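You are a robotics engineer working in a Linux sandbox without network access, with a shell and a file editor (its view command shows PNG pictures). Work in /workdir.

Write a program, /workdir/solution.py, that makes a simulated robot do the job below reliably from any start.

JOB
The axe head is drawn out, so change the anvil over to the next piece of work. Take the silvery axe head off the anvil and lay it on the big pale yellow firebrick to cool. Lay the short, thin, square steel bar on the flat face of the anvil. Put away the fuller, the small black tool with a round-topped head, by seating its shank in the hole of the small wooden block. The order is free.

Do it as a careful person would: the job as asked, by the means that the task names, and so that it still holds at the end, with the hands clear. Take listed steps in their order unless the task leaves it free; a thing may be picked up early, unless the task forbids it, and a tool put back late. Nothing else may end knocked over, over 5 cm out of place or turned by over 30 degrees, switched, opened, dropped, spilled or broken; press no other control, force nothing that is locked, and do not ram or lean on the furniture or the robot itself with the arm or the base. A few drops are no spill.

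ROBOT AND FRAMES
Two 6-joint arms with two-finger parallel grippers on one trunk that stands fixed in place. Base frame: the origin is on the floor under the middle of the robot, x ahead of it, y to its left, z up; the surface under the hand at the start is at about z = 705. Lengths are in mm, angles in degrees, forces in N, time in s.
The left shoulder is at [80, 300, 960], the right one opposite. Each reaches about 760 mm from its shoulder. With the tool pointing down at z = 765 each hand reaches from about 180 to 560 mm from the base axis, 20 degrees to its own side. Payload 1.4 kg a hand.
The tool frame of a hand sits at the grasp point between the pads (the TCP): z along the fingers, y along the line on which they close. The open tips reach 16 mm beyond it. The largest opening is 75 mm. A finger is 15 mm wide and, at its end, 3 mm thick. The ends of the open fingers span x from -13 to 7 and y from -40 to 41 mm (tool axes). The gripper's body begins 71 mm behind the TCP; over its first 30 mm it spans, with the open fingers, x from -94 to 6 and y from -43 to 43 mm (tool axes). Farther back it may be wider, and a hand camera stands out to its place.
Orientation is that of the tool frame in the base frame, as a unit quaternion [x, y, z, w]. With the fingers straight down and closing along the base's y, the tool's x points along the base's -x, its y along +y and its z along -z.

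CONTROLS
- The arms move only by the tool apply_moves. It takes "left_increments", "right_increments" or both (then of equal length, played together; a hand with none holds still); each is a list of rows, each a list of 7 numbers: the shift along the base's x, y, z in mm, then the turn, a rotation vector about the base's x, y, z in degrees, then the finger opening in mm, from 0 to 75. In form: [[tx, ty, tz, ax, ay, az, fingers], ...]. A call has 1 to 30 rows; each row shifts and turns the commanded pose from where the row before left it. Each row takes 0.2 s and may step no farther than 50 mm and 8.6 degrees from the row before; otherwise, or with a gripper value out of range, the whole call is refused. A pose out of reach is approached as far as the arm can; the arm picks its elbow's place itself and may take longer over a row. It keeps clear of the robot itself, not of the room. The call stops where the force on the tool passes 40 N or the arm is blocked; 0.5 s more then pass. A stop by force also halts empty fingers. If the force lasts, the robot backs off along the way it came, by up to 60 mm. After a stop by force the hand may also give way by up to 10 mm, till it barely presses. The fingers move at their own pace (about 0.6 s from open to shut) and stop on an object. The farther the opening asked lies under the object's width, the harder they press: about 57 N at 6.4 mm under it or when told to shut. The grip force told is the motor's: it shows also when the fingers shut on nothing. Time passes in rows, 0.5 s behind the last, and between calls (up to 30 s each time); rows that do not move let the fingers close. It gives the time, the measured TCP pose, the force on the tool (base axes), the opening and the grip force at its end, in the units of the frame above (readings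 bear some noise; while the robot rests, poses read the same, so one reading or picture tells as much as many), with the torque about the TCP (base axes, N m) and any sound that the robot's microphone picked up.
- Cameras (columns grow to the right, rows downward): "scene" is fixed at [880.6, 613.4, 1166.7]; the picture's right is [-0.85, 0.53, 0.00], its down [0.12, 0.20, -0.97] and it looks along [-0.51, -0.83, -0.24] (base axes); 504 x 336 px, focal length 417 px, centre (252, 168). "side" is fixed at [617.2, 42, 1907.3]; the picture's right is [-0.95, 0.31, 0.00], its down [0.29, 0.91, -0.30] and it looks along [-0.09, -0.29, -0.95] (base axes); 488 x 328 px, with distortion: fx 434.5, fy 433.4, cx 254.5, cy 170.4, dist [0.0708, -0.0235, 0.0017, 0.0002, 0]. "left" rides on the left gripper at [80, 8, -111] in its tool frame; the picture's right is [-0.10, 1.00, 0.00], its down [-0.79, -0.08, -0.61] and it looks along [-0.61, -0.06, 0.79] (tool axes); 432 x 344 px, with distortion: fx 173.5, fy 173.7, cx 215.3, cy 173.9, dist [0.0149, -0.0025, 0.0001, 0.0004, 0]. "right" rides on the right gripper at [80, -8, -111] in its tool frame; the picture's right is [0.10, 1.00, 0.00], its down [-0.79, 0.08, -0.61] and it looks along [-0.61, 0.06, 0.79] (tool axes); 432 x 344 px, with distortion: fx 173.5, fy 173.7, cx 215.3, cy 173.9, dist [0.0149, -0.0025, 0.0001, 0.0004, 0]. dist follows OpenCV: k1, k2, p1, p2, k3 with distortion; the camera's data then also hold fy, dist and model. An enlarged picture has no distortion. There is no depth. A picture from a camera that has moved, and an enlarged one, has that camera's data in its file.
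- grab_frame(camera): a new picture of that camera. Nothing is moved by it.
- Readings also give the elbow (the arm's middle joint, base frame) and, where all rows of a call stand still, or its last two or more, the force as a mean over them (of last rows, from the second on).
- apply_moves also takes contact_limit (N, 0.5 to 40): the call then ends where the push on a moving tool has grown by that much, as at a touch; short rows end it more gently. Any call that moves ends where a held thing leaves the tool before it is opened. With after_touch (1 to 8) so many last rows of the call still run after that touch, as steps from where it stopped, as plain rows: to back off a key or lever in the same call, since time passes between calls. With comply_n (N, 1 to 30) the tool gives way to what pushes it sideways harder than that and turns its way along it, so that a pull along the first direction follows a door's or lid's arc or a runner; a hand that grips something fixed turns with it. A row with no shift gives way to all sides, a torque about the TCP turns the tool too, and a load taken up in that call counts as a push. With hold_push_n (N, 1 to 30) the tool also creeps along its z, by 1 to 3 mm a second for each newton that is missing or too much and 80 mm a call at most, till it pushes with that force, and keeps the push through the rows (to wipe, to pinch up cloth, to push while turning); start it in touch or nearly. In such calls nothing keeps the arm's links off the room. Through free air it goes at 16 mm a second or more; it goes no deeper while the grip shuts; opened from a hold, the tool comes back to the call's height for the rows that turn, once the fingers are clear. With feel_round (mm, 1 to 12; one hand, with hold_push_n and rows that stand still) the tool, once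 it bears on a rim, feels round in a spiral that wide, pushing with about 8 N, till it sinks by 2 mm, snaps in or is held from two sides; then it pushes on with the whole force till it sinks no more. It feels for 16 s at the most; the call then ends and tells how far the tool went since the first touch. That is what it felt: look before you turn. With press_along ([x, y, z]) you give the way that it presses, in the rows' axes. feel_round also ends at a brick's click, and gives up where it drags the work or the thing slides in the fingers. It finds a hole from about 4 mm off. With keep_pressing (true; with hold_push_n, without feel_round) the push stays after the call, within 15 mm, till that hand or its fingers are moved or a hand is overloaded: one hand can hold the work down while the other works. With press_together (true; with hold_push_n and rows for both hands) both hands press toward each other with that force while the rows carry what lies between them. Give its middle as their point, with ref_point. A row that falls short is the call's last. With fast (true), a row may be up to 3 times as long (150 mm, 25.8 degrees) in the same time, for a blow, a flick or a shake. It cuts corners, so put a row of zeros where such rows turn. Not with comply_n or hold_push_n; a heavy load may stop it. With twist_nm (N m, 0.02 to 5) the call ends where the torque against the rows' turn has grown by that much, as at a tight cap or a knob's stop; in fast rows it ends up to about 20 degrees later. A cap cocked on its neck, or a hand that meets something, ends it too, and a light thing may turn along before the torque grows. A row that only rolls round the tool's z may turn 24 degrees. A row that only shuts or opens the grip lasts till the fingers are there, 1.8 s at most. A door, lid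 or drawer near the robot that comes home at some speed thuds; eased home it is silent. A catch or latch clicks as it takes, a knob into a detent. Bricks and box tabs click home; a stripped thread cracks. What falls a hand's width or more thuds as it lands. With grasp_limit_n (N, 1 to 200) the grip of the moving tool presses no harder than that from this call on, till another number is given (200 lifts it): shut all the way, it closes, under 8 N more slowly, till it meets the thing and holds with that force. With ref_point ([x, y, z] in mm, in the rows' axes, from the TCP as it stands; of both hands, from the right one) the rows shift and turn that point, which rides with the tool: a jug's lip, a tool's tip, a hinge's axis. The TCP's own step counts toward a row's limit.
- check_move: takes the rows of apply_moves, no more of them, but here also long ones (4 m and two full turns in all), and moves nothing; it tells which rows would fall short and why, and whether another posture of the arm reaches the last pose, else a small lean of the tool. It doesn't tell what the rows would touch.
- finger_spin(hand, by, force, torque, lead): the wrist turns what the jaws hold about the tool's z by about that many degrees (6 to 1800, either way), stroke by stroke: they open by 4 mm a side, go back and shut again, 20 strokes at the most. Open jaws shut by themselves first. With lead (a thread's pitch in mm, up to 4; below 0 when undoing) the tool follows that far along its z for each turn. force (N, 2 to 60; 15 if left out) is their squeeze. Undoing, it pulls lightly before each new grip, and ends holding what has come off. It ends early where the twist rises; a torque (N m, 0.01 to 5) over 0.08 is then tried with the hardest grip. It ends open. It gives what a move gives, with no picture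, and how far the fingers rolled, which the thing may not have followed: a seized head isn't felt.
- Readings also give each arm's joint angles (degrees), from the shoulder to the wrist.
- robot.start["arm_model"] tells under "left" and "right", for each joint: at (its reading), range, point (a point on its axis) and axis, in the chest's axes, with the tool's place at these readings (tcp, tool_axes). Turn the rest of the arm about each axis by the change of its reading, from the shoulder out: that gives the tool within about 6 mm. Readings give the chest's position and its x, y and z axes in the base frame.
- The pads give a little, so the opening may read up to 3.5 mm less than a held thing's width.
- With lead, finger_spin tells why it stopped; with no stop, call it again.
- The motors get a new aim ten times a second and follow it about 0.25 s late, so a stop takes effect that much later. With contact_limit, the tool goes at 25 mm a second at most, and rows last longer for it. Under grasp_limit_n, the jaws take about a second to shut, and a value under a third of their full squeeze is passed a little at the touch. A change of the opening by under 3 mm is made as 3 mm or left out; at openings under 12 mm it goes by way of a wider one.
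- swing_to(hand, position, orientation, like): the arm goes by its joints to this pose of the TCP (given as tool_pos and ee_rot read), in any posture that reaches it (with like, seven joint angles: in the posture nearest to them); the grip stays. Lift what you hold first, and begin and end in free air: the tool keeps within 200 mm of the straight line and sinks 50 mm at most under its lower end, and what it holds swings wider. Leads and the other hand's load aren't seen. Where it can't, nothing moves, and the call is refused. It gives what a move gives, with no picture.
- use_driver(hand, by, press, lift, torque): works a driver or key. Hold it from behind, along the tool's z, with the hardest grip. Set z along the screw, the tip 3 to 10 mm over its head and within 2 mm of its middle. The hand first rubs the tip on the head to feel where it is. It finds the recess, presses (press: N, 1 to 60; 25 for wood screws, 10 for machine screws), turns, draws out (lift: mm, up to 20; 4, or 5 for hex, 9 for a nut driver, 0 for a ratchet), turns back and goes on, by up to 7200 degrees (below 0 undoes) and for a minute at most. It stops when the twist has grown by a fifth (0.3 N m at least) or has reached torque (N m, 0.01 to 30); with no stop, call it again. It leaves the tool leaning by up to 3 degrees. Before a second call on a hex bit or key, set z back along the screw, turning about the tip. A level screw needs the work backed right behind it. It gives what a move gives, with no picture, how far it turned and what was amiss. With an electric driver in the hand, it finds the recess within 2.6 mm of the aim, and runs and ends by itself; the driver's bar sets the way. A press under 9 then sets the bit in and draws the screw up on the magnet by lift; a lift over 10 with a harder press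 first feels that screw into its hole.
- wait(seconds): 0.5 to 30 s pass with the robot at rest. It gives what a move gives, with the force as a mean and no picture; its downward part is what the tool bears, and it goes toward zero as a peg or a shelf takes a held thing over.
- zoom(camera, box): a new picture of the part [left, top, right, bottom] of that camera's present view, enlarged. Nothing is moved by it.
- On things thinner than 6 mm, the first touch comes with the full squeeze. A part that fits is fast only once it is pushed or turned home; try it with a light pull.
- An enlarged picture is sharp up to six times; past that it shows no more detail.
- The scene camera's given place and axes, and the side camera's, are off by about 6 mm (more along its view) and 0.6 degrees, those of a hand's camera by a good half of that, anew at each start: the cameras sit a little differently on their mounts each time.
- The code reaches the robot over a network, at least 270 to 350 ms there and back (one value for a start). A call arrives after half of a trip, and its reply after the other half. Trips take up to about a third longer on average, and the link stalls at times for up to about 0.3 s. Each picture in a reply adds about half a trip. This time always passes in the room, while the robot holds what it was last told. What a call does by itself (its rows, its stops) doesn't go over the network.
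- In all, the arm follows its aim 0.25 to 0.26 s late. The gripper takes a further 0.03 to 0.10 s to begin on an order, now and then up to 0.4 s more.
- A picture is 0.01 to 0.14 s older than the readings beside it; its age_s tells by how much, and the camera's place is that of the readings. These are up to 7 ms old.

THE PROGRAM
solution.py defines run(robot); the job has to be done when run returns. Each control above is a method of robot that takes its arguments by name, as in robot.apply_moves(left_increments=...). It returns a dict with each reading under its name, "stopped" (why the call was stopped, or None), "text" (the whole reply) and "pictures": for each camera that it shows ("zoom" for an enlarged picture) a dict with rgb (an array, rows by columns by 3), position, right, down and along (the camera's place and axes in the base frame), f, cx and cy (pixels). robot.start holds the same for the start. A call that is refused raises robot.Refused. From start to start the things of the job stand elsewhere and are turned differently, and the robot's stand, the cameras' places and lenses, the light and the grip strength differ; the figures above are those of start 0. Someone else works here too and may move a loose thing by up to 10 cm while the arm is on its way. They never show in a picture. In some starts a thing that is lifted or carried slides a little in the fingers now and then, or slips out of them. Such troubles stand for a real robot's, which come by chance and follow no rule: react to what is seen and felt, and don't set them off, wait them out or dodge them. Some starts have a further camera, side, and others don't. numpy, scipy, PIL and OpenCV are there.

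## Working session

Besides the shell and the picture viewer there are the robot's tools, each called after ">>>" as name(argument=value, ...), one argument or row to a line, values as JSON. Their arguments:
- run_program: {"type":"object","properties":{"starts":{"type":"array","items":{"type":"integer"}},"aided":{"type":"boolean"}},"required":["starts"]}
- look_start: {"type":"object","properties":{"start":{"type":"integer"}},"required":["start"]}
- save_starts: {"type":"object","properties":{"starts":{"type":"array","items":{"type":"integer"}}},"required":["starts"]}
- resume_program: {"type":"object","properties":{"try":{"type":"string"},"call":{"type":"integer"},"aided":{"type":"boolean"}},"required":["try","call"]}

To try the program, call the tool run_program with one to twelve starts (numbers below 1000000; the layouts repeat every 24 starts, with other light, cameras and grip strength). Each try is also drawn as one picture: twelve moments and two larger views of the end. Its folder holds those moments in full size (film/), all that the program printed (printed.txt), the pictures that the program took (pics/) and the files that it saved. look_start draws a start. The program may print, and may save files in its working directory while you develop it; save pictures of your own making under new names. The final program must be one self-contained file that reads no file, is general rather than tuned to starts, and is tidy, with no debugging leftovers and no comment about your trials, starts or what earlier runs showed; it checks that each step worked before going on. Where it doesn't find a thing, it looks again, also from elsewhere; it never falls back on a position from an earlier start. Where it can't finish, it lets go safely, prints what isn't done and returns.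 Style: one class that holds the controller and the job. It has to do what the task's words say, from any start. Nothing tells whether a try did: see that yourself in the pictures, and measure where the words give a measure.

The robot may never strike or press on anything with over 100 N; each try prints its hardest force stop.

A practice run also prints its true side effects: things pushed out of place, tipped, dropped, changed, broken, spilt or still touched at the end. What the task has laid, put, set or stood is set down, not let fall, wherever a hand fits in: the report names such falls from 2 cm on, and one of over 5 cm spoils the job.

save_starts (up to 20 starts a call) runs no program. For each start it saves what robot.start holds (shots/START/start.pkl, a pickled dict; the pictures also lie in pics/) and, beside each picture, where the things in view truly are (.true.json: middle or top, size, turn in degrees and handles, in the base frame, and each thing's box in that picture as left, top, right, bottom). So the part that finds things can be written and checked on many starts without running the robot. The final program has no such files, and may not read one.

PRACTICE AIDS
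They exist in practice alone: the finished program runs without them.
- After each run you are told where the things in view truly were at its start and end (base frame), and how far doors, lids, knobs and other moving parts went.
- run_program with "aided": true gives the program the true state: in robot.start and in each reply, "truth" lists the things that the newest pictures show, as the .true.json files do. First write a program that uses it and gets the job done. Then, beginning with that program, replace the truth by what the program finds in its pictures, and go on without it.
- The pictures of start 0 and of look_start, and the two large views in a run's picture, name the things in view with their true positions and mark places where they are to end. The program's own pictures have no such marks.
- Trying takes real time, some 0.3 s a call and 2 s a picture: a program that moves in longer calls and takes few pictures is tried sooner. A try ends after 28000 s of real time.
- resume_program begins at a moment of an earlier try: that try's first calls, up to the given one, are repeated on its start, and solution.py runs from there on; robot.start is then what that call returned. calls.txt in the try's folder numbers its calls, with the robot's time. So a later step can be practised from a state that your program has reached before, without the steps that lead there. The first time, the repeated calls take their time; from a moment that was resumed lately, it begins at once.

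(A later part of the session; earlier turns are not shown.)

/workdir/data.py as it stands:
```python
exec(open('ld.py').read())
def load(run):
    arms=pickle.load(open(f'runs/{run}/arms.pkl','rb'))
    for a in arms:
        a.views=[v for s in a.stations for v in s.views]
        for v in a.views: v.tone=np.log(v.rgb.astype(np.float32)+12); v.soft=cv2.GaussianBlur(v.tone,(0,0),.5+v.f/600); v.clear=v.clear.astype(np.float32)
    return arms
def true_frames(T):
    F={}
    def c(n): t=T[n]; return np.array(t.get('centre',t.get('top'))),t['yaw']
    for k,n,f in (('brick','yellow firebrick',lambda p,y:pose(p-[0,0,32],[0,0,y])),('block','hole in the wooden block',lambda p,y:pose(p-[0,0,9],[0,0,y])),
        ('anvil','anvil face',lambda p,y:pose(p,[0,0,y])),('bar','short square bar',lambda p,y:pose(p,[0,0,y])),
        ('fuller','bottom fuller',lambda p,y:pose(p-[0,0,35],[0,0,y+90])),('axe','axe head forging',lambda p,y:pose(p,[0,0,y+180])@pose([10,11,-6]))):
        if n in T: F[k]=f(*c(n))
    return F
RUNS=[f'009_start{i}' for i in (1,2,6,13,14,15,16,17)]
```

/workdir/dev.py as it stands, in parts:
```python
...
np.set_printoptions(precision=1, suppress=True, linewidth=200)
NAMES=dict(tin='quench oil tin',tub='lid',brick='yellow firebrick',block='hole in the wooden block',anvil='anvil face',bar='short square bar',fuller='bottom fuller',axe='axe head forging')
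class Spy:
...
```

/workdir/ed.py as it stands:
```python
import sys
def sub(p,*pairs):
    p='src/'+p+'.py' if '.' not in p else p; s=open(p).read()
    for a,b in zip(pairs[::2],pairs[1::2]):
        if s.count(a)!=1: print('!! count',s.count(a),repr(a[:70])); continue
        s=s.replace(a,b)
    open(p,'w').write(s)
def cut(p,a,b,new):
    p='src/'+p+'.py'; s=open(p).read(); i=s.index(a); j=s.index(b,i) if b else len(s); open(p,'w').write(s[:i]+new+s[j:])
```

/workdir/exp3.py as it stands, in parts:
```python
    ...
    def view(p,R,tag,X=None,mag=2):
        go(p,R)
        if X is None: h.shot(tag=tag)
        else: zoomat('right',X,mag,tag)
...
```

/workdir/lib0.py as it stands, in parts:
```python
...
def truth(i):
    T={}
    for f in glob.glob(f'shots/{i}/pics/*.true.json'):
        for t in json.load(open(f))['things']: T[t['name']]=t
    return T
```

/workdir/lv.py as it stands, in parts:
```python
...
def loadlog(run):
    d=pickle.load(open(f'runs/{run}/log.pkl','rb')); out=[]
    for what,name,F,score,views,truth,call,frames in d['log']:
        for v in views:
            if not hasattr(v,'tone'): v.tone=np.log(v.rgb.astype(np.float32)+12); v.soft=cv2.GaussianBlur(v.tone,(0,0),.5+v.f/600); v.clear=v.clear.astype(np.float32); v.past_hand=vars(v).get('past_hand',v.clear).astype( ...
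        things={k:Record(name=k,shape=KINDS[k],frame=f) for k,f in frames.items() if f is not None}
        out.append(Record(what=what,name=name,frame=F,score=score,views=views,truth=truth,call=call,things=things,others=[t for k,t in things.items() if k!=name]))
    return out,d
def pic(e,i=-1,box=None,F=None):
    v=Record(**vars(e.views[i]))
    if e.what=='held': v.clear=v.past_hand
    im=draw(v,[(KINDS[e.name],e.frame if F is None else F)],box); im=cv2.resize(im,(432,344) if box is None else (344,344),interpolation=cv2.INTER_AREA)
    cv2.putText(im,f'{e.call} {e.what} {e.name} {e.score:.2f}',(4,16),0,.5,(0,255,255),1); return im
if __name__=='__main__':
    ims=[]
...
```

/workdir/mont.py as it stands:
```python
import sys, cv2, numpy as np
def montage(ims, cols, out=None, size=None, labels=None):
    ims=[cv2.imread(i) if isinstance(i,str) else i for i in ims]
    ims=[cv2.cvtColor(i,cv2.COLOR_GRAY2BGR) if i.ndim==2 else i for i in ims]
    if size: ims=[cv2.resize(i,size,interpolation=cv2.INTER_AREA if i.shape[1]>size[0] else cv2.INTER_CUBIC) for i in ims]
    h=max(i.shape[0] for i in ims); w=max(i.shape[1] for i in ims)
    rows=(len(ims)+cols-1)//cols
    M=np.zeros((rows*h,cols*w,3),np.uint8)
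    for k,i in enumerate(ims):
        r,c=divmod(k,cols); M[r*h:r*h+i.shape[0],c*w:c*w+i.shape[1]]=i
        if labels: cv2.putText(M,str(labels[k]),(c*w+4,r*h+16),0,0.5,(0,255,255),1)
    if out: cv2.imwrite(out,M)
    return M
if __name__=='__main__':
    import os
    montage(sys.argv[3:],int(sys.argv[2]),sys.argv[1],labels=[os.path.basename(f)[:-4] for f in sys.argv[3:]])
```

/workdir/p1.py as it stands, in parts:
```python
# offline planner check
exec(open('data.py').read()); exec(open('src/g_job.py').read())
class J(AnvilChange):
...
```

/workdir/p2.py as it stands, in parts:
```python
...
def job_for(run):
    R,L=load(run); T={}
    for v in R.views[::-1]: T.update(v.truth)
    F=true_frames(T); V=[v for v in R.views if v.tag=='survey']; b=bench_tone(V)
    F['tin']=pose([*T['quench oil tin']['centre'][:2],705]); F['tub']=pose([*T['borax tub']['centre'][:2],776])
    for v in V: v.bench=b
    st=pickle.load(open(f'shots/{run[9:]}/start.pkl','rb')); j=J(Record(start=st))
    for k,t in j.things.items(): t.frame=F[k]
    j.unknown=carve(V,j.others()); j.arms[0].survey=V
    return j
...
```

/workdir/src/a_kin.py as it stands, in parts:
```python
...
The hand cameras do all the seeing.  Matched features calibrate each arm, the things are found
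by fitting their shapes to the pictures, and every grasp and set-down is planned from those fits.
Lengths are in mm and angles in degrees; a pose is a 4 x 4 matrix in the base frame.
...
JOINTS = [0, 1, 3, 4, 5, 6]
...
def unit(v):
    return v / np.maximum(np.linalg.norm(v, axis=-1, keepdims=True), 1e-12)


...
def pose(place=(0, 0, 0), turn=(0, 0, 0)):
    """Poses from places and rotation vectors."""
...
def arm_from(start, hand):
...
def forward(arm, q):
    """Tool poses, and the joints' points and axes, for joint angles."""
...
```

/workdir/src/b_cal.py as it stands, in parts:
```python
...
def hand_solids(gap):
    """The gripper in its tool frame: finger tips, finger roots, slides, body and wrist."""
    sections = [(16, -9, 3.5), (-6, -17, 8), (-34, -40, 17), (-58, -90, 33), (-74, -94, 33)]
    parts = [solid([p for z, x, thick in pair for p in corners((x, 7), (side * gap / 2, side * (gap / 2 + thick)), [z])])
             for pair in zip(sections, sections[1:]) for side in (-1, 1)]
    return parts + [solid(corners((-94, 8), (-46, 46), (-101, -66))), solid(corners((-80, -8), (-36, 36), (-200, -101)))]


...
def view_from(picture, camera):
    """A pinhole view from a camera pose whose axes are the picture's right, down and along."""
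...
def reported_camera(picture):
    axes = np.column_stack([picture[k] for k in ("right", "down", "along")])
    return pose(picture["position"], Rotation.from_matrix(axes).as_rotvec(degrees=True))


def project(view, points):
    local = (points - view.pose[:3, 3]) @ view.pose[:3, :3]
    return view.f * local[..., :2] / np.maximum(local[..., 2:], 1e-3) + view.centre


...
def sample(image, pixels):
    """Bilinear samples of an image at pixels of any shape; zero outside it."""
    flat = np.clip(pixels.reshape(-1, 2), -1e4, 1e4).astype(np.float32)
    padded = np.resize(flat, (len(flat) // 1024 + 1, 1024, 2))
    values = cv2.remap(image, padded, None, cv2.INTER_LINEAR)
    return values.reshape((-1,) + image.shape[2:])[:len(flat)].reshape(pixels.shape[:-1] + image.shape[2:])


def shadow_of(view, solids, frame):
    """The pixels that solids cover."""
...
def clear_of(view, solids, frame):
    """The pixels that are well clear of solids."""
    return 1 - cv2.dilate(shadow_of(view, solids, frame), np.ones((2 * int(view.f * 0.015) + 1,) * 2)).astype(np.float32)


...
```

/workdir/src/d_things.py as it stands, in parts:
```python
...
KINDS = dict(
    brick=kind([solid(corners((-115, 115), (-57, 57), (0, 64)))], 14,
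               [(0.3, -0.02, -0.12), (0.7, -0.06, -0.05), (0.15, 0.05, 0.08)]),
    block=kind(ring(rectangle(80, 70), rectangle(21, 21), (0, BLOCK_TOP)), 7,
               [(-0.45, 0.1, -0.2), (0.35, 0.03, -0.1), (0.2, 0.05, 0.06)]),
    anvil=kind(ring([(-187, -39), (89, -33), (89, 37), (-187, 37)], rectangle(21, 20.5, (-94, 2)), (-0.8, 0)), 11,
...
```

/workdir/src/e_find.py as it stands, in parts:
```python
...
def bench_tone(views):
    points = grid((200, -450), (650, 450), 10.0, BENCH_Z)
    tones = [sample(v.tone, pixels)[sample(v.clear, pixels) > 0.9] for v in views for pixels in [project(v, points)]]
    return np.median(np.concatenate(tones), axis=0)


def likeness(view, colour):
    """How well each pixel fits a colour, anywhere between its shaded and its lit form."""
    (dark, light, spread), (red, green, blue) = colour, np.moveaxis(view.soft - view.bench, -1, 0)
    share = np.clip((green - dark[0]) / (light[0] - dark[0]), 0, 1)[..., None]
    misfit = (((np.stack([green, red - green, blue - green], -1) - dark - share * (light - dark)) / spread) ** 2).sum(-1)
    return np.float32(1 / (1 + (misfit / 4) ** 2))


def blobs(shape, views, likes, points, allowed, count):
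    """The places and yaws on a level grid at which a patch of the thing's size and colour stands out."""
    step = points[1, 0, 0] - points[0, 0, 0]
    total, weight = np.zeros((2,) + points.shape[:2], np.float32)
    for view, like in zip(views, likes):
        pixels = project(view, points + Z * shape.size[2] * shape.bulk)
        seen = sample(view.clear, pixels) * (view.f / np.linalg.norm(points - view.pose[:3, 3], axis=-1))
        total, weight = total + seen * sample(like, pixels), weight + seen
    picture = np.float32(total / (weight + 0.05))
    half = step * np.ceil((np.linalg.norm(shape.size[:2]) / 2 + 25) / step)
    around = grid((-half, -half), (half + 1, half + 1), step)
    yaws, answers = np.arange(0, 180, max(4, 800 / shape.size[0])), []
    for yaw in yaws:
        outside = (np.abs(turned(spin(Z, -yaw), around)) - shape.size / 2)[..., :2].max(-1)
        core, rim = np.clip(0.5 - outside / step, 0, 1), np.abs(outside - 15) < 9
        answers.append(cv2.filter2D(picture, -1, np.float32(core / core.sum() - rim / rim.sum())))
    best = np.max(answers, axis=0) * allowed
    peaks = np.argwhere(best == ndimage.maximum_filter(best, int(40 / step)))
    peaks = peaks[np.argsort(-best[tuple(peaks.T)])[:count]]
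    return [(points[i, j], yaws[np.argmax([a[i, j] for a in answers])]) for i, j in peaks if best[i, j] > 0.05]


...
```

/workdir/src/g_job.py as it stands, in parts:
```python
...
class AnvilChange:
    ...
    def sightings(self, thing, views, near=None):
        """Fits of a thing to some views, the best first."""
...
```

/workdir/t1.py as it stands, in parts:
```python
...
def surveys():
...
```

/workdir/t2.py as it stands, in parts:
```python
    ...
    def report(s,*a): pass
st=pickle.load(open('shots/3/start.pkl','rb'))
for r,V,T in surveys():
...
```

View /workdir/pics/a.png

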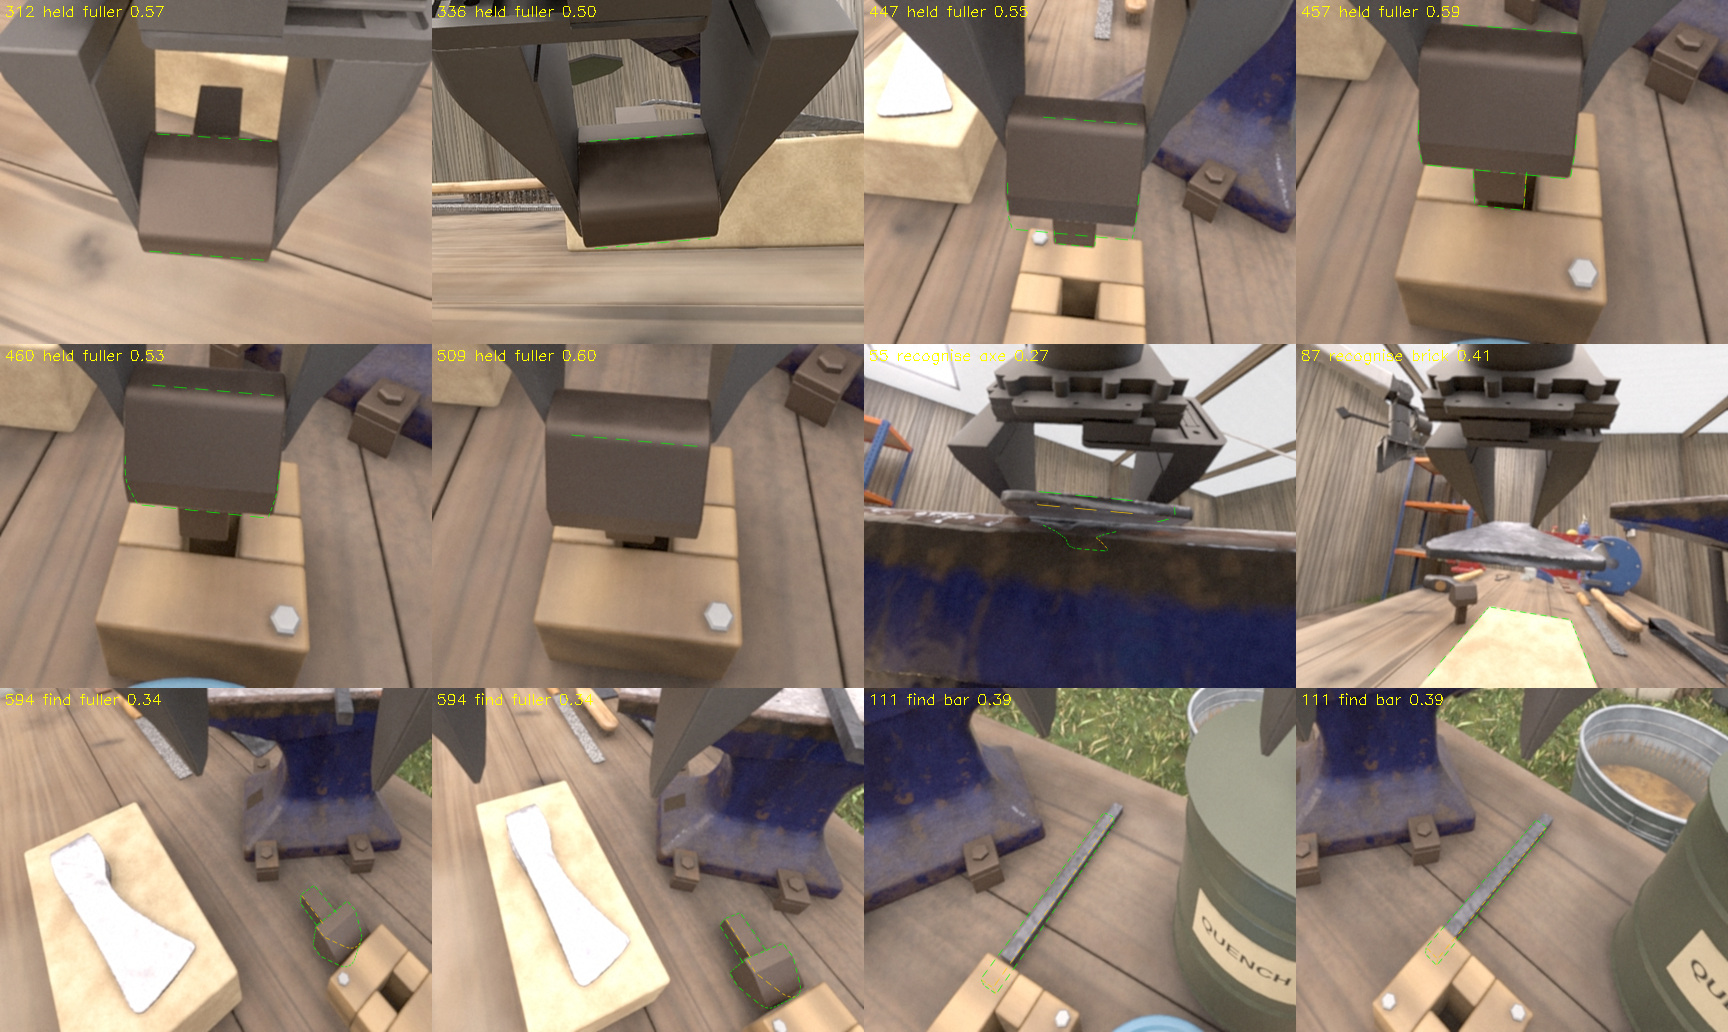

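```bash
cd /workdir && cat > c1.py <<'E'
exec(open('t1.py').read().split("def drum")[0])
def lrb(t): return np.stack([t[...,1],t[...,0]-t[...,1],t[...,2]-t[...,1]],-1)
for r,V,T in surveys():
    F=true_frames(T); out=f'{r:12s} bench {np.int32(np.exp(V[0].bench)-12)}'
    for k in ('brick','axe','fuller'):
        sh=KINDS[k]; px=[]
        for v in V:
            m=cv2.erode(shadow_of(v,sh.parts,F[k]),np.ones((5,5) if k!='fuller' else (3,3)))*(v.clear>.9); px.append(v.soft[m>0])
        t=np.concatenate(px); o=np.argsort(t[:,1]); n=len(o); hi=np.median(t[o[n*6//10:n*8//10]],0)
        out+=f' | {k} {np.int32(np.exp(hi)-12)} {lrb(hi-V[0].bench)}'
    print(out)
E
python c1.py; python - <<'E'
exec(open('/workdir/ld.py').read().replace("'src/","'/workdir/src/"))
import os
rows=[]
for s in sorted(os.listdir('shots'),key=int):
    st=pickle.load(open(f'shots/{s}/start.pkl','rb')); p=st['pictures']['left']; v=view_from(p,reported_camera(p)); v.clear=clear_of(v,hand_solids(75),arm_from(st,'left').tool) 
    a=arm_from(st,'left'); v.clear=clear_of(v,hand_solids(75),forward(a,np.array(st['left_joint angles'])[JOINTS])[0])
    rows.append((s,np.int32(np.exp(bench_tone([v]))-12)))
print(' '.join(f'{s}:{b[0]},{b[1]},{b[2]}' for s,b in rows))
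E
```

```text
009_start1   bench [108  90  74] | brick [225 197 150] [ 0.72 -0.04 -0.08] | axe [189 188 194] [ 0.67 -0.16  0.2 ] | fuller [53 44 38] [-0.59 -0.02  0.06]
009_start2   bench [135 111  90] | brick [254 235 182] [ 0.7  -0.1  -0.05] | axe [214 211 212] [ 0.6  -0.16  0.19] | fuller [70 56 45] [-0.59  0.01  0.01]
009_start6   bench [101  91  77] | brick [210 199 157] [ 0.72 -0.04 -0.07] | axe [183 195 206] [ 0.7  -0.15  0.2 ] | fuller [59 53 47] [-0.45  0.    0.05]
009_start13  bench [137 111  91] | brick [247 232 191] [ 0.68 -0.13 -0.01] | axe [226 219 227] [ 0.63 -0.16  0.21] | fuller [82 67 58] [-0.44 -0.02  0.06]
009_start14  bench [137 121 109] | brick [254 252 215] [ 0.69 -0.11 -0.06] | axe [216 227 246] [ 0.59 -0.16  0.16] | fuller [66 58 55] [-0.63 -0.01  0.05]
009_start15  bench [106  90  76] | brick [215 194 155] [ 0.7  -0.05 -0.06] | axe [198 199 210] [ 0.73 -0.15  0.2 ] | fuller [66 55 48] [-0.42  0.01  0.05]
009_start16  bench [96 87 75] | brick [204 194 157] [ 0.73 -0.04 -0.07] | axe [169 181 196] [ 0.67 -0.15  0.2 ] | fuller [57 51 46] [-0.44 -0.01  0.03]
009_start17  bench [129 102  85] | brick [253 228 179] [ 0.75 -0.12 -0.07] | axe [223 211 220] [ 0.67 -0.16  0.19] | fuller [64 50 44] [-0.6  -0.01  0.05]
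013_start1   bench [108  90  73] | brick [226 199 152] [ 0.73 -0.04 -0.08] | axe [177 177 181] [ 0.62 -0.16  0.2 ] | fuller [54 46 40] [-0.56 -0.03  0.07]
013_start14  bench [138 121 110] | brick [254 250 214] [ 0.67 -0.1  -0.06] | axe [216 227 247] [ 0.58 -0.16  0.17] | fuller [60 53 51] [-0.71 -0.02  0.06]
013_start2   bench [134 111  90] | brick [254 239 185] [ 0.71 -0.12 -0.05] | axe [230 228 230] [ 0.67 -0.17  0.19] | fuller [74 61 49] [-0.52 -0.    0.02]
015_start1   bench [108  90  73] | brick [227 200 152] [ 0.73 -0.04 -0.08] | axe [177 177 182] [ 0.61 -0.16  0.2 ] | fuller [55 47 40] [-0.55 -0.03  0.06]
015_start3   bench [114  94  78] | brick [239 211 165] [ 0.74 -0.05 -0.07] | axe [197 194 201] [ 0.66 -0.16  0.2 ] | fuller [73 61 53] [-0.38 -0.02  0.06]
015_start4   bench [106  90  75] | brick [223 201 156] [ 0.73 -0.05 -0.07] | axe [201 204 210] [ 0.74 -0.16  0.2 ] | fuller [58 50 44] [-0.5  -0.02  0.06]
015_start6   bench [108  98  82] | brick [222 212 168] [ 0.71 -0.05 -0.06] | axe [192 205 216] [ 0.68 -0.16  0.2 ] | fuller [63 57 50] [-0.45 -0.01  0.04]
016_start3   bench [114  94  78] | brick [239 210 164] [ 0.74 -0.05 -0.07] | axe [197 194 201] [ 0.66 -0.16  0.19] | fuller [70 58 51] [-0.42 -0.01  0.06]
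016_start5   bench [118  98  83] | brick [228 203 162] [ 0.67 -0.06 -0.07] | axe [187 186 196] [ 0.59 -0.17  0.2 ] | fuller [59 48 42] [-0.59 -0.    0.05]
016_start7   bench [108  97  83] | brick [228 215 172] [ 0.73 -0.04 -0.07] | axe [190 203 214] [ 0.67 -0.15  0.19] | fuller [62 56 47] [-0.47 -0.   -0.  ]
016_start8   bench [151 119  96] | brick [254 253 201] [ 0.7  -0.21 -0.03] | axe [251 242 244] [ 0.66 -0.18  0.2 ] | fuller [93 73 61] [-0.43 -0.01  0.04]
0:81,70,61 1:109,94,77 2:94,77,65 3:98,81,68 4:103,88,74 5:106,87,73 6:104,89,71 7:101,90,79 8:126,102,82 9:101,81,67 10:102,89,76 11:111,92,82 12:104,88,72 13:144,120,97 14:114,97,84 15:94,78,65 16:91,82,70 17:117,95,77 18:121,102,86 19:142,113,91 20:101,82,66 21:104,86,72 22:123,104,87 23:122,103,88 24:115,84,63 25:119,95,77 26:140,114,94 27:110,93,78 28:113,95,80 29:112,94,84 30:95,83,73 31:118,93,74 32:113,90,76 33:122,96,77 34:123,100,84 35:107,90,74 36:112,92,76 37:120,100,81 38:136,115,99 39:105,89,75 100:93,75,61 257:143,116,92 1001:114,98,85 2002:129,109,92 3003:106,92,77 4444:81,69,58 5555:114,85,67 12345:115,101,87 23456:99,85,74 77777:120,102,88 100001:114,90,70 200002:110,92,72 300003:110,93,79 400004:105,84,73 500005:129,105,85 600006:102,88,75 700007:128,107,90 800008:96,81,66 900009:121,105,92 999999:94,76,62
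```

```bash
cd /workdir && cat > b1.py <<'E'
# replay logged finds:  python b1.py [glob] [-v]
exec(open('lv.py').read().split("if __name__")[0]); exec(open('src/g_job.py').read())
NAMES=dict(tin='quench oil tin',tub='lid',brick='yellow firebrick',block='hole in the wooden block',anvil='anvil face',bar='short square bar',fuller='bottom fuller',axe='axe head forging')
class J(AnvilChange):
    def report(s,*a): pass
ST=pickle.load(open('shots/3/start.pkl','rb'))
def runs(pat): return [r.split('/')[1] for p in pat.split(',') for r in sorted(glob.glob(f'runs/{p}/log.pkl'))]
def job_at(e):
    j=J(Record(start=ST))
    for k,t in e.things.items(): j.things[k].frame=t.frame
    return j
def tilt(F): return np.degrees(np.arccos(np.clip(F[2,2],-1,1)))
if __name__=='__main__':
    S={}; ims=[]; only=[a for a in sys.argv[2:] if a in NAMES]
    for r in runs(sys.argv[1]):
        log,_=loadlog(r); seen=set(); touched=set()
        for e in log:
            if e.what=='grasp': touched.add(e.name)
            if e.what not in('find','survey') or (e.call,e.name) in seen or e.name in('block','anvil') or only and e.name not in only: continue
            seen.add((e.call,e.name)); j=job_at(e); t=j.things[e.name]; t.touched=e.name in touched; T=e.truth.get(NAMES[e.name])
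            if T is None: continue
            c=np.array(T['centre']); near=None
            if e.what=='find':
                v=e.views[-1]; d=unit(v.pose[:3,2]); p=project(v,c)
                if not all(sample(v.clear,project(v,c))>.5 for v in e.views[-1:]): continue
                near=c+[8,-8,0]
            f=j.sightings(t,e.views,near); ok=[x for x in f if np.linalg.norm((x.middle-c)[:2])<(12 if near is not None else 28) and abs(x.middle[2]-c[2])<13 and (e.name!='fuller' or abs(tilt(x.frame)-T['tilt'])<12)]
            good=max([x.score for x in ok],default=0); bad=max([x.score for x in f if all(x is not o for o in ok)],default=0)
            S.setdefault((e.what,e.name),[]).append((good,bad))
            if good<.45 and e.name!='tin' or bad>good-.08:
                print(r,e.call,e.what,e.name,f'good {good:.2f} bad {bad:.2f}',f[0].middle-c if f else '',f'tilt {tilt(f[0].frame):.0f}/{T["tilt"]}' if f else '')
                if near is not None and f: e.score=f[0].score; ims.append(pic(e,-1,1.8,f[0].frame))
    for k,v in S.items(): v=np.array(v); print(k,len(v),'good',np.percentile(v[:,0],[0,10,50]),'bad',np.percentile(v[:,1],[50,90,100]))
    if ims: montage(ims[:15],5,'pics/a.png')
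E
python b1.py '01[3-6]*' > b1_before.txt & 
python - <<'E'
import time; time.sleep(3)
from ed import *
cut('e_find','def likeness(','def blobs(','''def likeness(view, colour):
    """How well each pixel fits a colour, anywhere between its shaded and its lit form, which may be burnt out."""
    (dark, light, spread), to_colour = colour, np.array([(0, 1, 0), (1, -1, -1), (0, 0, 1)])
    forms = np.minimum(np.linspace(dark, light, 7) @ np.linalg.inv(to_colour) + view.bench, np.log(255 + 12))
    scaled = np.float32(to_colour / spread)
    misfit = np.min([cv2.transform(view.soft - form, scaled.T) ** 2 @ np.ones(3, np.float32) for form in np.float32(forms)], axis=0)
    return 1 / (1 + (misfit / 4) ** 2)


''')
E
python b1.py '01[3-6]*' > b1_after.txt; wait; cat b1_before.txt; echo; cat b1_after.txt
```

```text
Still running in the background as job /tmp/bash_jobs.1000/c9189bf8465c (pid 5641).
```

```bash
cd /workdir; top -bn1 | head -12; cat b1_before.txt; echo; cat b1_after.txt; free -m
```

```text
top - 05:06:06 up  8:09,  0 users,  load average: 2.03, 1.96, 1.37
Tasks: 84 total, 3 running, 81 sleep, 0 d-sleep, 0 stopped, 0 zombie
%Cpu(s): 97.6 us,  0.0 sy,  0.0 ni,  0.0 id,  0.0 wa,  0.0 hi,  0.0 si,  2.4 st 
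MiB Mem :   3984.7 total,   1138.4 free,   2647.3 used,    424.7 buff/cache     
MiB Swap:      0.0 total,      0.0 free,      0.0 used.   1337.4 avail Mem 

  PID USER      PR  NI    VIRT    RES    SHR S  %CPU  %MEM     TIME+ COMMAND
 5650 agent     20   0 1682932   1.2g  51972 R 102.7  30.2  14:36.05 python3.13
 5644 agent     20   0 1683492   1.2g  51704 R  97.8  30.2  14:39.38 python3.13
    1 root      10 -10   66112  13600   9960 S   0.0   0.3   1:25.32 process_a+
    2 root      20   0       0      0      0 S   0.0   0.0   0:00.00 kthreadd
    3 root      20   0       0      0      0 S   0.0   0.0   0:00.00 pool_work+

               total        used        free      shared  buff/cache   available
Mem:            3984        2647        1138          13         424        1337
Swap:              0           0           0
```

```bash
cd /workdir; cat b1_before.txt; echo; cat b1_after.txt
```

```text
013_start1 14 survey bar good 0.39 bad 0.31 [-3.07 -2.64  0.58] tilt 0/0
013_start1 878 find fuller good 0.37 bad 0.26 [-3.26 -1.04  2.45] tilt 0/0
013_start1 915 find fuller good 0.38 bad 0.23 [-3.42 -1.59  2.35] tilt 0/0
013_start14 14 survey bar good 0.42 bad 0.32 [-4.54 -1.24  2.57] tilt 0/0
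013_start2 14 survey bar good 0.35 bad 0.36 [-3.99  3.82  0.54] tilt 0/0
015_start1 14 survey bar good 0.38 bad 0.31 [-3.25 -3.03  0.85] tilt 0/0
015_start3 14 survey bar good 0.33 bad 0.31 [-8.39  6.61  5.06] tilt 0/0
015_start4 14 survey bar good 0.39 bad 0.32 [-4.08  0.53  0.21] tilt 0/0
015_start6 14 survey bar good 0.39 bad 0.30 [-2.1   1.52 -0.19] tilt 0/0
016_start3 14 survey bar good 0.32 bad 0.36 [-340.44 -216.56    0.31] tilt 0/0
016_start5 14 survey bar good 0.37 bad 0.34 [-7.38 -1.44  0.29] tilt 0/0
016_start7 14 survey bar good 0.32 bad 0.30 [-3.6   2.6  -0.15] tilt 0/0
016_start8 14 survey brick good 0.00 bad 0.16 [-228.89   79.48    1.77] tilt 0/0
016_start8 36 survey axe good 0.00 bad 0.56 [  8.56 -35.4   -4.81] tilt 0/0
016_start8 111 find bar good 0.43 bad 0.18 [-4.97  1.21 -1.76] tilt 0/0
016_start8 115 find bar good 0.41 bad 0.27 [-5.23  1.33 -1.26] tilt 0/0
016_start8 147 find bar good 0.41 bad 0.27 [-4.93  1.32 -1.93] tilt 0/0
016_start8 157 find bar good 0.43 bad 0.18 [-4.92  1.23 -2.07] tilt 0/0
016_start8 297 find fuller good 0.57 bad 0.49 [ 5.49 -1.2   1.77] tilt 90/90
016_start8 548 find fuller good 0.00 bad 0.25 [122.91 -19.99 207.96] tilt 73/90
016_start8 584 find fuller good 0.00 bad 0.26 [-16.3   -7.65  16.44] tilt 0/90
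016_start8 594 find fuller good 0.34 bad 0.26 [-5.54  1.98 -1.68] tilt 90/90
016_start8 610 find fuller good 0.00 bad 0.29 [186.56  78.92 225.27] tilt 0/90
016_start8 648 find fuller good 0.00 bad 0.27 [-16.42  -7.59  16.59] tilt 0/90
016_start8 652 find fuller good 0.33 bad 0.26 [-6.64  1.84 -0.27] tilt 90/90
('survey', 'brick') 12 good [0.   0.64 0.7 ] bad [0.2  0.22 0.24]
('survey', 'axe') 11 good [0.   0.58 0.61] bad [0.39 0.42 0.56]
('survey', 'bar') 11 good [0.32 0.32 0.38] bad [0.32 0.36 0.36]
('survey', 'fuller') 11 good [0.51 0.52 0.59] bad [0.26 0.33 0.34]
('find', 'axe') 29 good [0.53 0.6  0.65] bad [0.24 0.42 0.46]
('find', 'bar') 38 good [0.41 0.45 0.57] bad [0.25 0.35 0.47]
('find', 'fuller') 57 good [0.   0.36 0.63] bad [0.3  0.37 0.49]
('survey', 'tub') 4 good [0.65 0.66 0.71] bad [0. 0. 0.]
('survey', 'tin') 4 good [0.42 0.43 0.45] bad [0.13 0.2  0.22]
('find', 'brick') 11 good [0.63 0.67 0.85] bad [0.25 0.43 0.48]

013_start1 14 survey bar good 0.39 bad 0.31 [-3.07 -2.64  0.58] tilt 0/0
013_start1 878 find fuller good 0.38 bad 0.27 [-3.26 -1.04  2.45] tilt 0/0
013_start1 915 find fuller good 0.39 bad 0.24 [-3.42 -1.59  2.35] tilt 0/0
013_start14 14 survey bar good 0.42 bad 0.33 [-4.54 -1.24  2.57] tilt 0/0
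013_start2 14 survey bar good 0.35 bad 0.36 [-3.99  3.82  0.54] tilt 0/0
015_start1 14 survey bar good 0.38 bad 0.32 [-3.25 -3.03  0.85] tilt 0/0
015_start3 14 survey bar good 0.37 bad 0.31 [-3.25 -0.01 -3.39] tilt 0/0
015_start4 14 survey bar good 0.39 bad 0.32 [-4.08  0.53  0.21] tilt 0/0
015_start6 14 survey bar good 0.39 bad 0.30 [-2.1   1.52 -0.19] tilt 0/0
016_start3 14 survey bar good 0.31 bad 0.36 [-340.44 -216.56    0.31] tilt 0/0
016_start5 14 survey bar good 0.37 bad 0.34 [-7.38 -1.44  0.29] tilt 0/0
016_start7 14 survey bar good 0.32 bad 0.31 [-3.6   2.6  -0.15] tilt 0/0
016_start8 36 survey axe good 0.00 bad 0.56 [  8.56 -35.4   -4.81] tilt 0/0
016_start8 111 find bar good 0.43 bad 0.19 [-4.97  1.21 -1.76] tilt 0/0
016_start8 115 find bar good 0.41 bad 0.28 [-5.23  1.33 -1.26] tilt 0/0
016_start8 147 find bar good 0.41 bad 0.27 [-4.93  1.32 -1.93] tilt 0/0
016_start8 157 find bar good 0.43 bad 0.18 [-4.92  1.23 -2.07] tilt 0/0
016_start8 297 find fuller good 0.58 bad 0.50 [ 5.49 -1.2   1.77] tilt 90/90
016_start8 548 find fuller good 0.00 bad 0.26 [111.89 -23.33 211.36] tilt 90/90
016_start8 584 find fuller good 0.00 bad 0.27 [-16.3   -7.65  16.44] tilt 0/90
016_start8 594 find fuller good 0.34 bad 0.25 [-5.54  1.98 -1.68] tilt 90/90
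016_start8 610 find fuller good 0.00 bad 0.27 [192.96  80.31 210.6 ] tilt 71/90
016_start8 648 find fuller good 0.00 bad 0.27 [-16.42  -7.59  16.59] tilt 0/90
016_start8 652 find fuller good 0.32 bad 0.27 [-6.64  1.84 -0.27] tilt 90/90
('survey', 'brick') 12 good [0.59 0.65 0.7 ] bad [0.21 0.23 0.24]
('survey', 'axe') 11 good [0.   0.58 0.61] bad [0.39 0.41 0.56]
('survey', 'bar') 11 good [0.31 0.32 0.38] bad [0.32 0.36 0.36]
('survey', 'fuller') 11 good [0.53 0.53 0.61] bad [0.27 0.33 0.34]
('find', 'axe') 29 good [0.53 0.61 0.65] bad [0.26 0.42 0.46]
('find', 'bar') 38 good [0.41 0.45 0.56] bad [0.28 0.33 0.47]
('find', 'fuller') 57 good [0.   0.37 0.66] bad [0.31 0.38 0.5 ]
('survey', 'tub') 4 good [0.65 0.66 0.71] bad [0. 0. 0.]
('survey', 'tin') 4 good [0.43 0.43 0.45] bad [0.13 0.2  0.22]
('find', 'brick') 11 good [0.81 0.82 0.85] bad [0.26 0.43 0.48]
```

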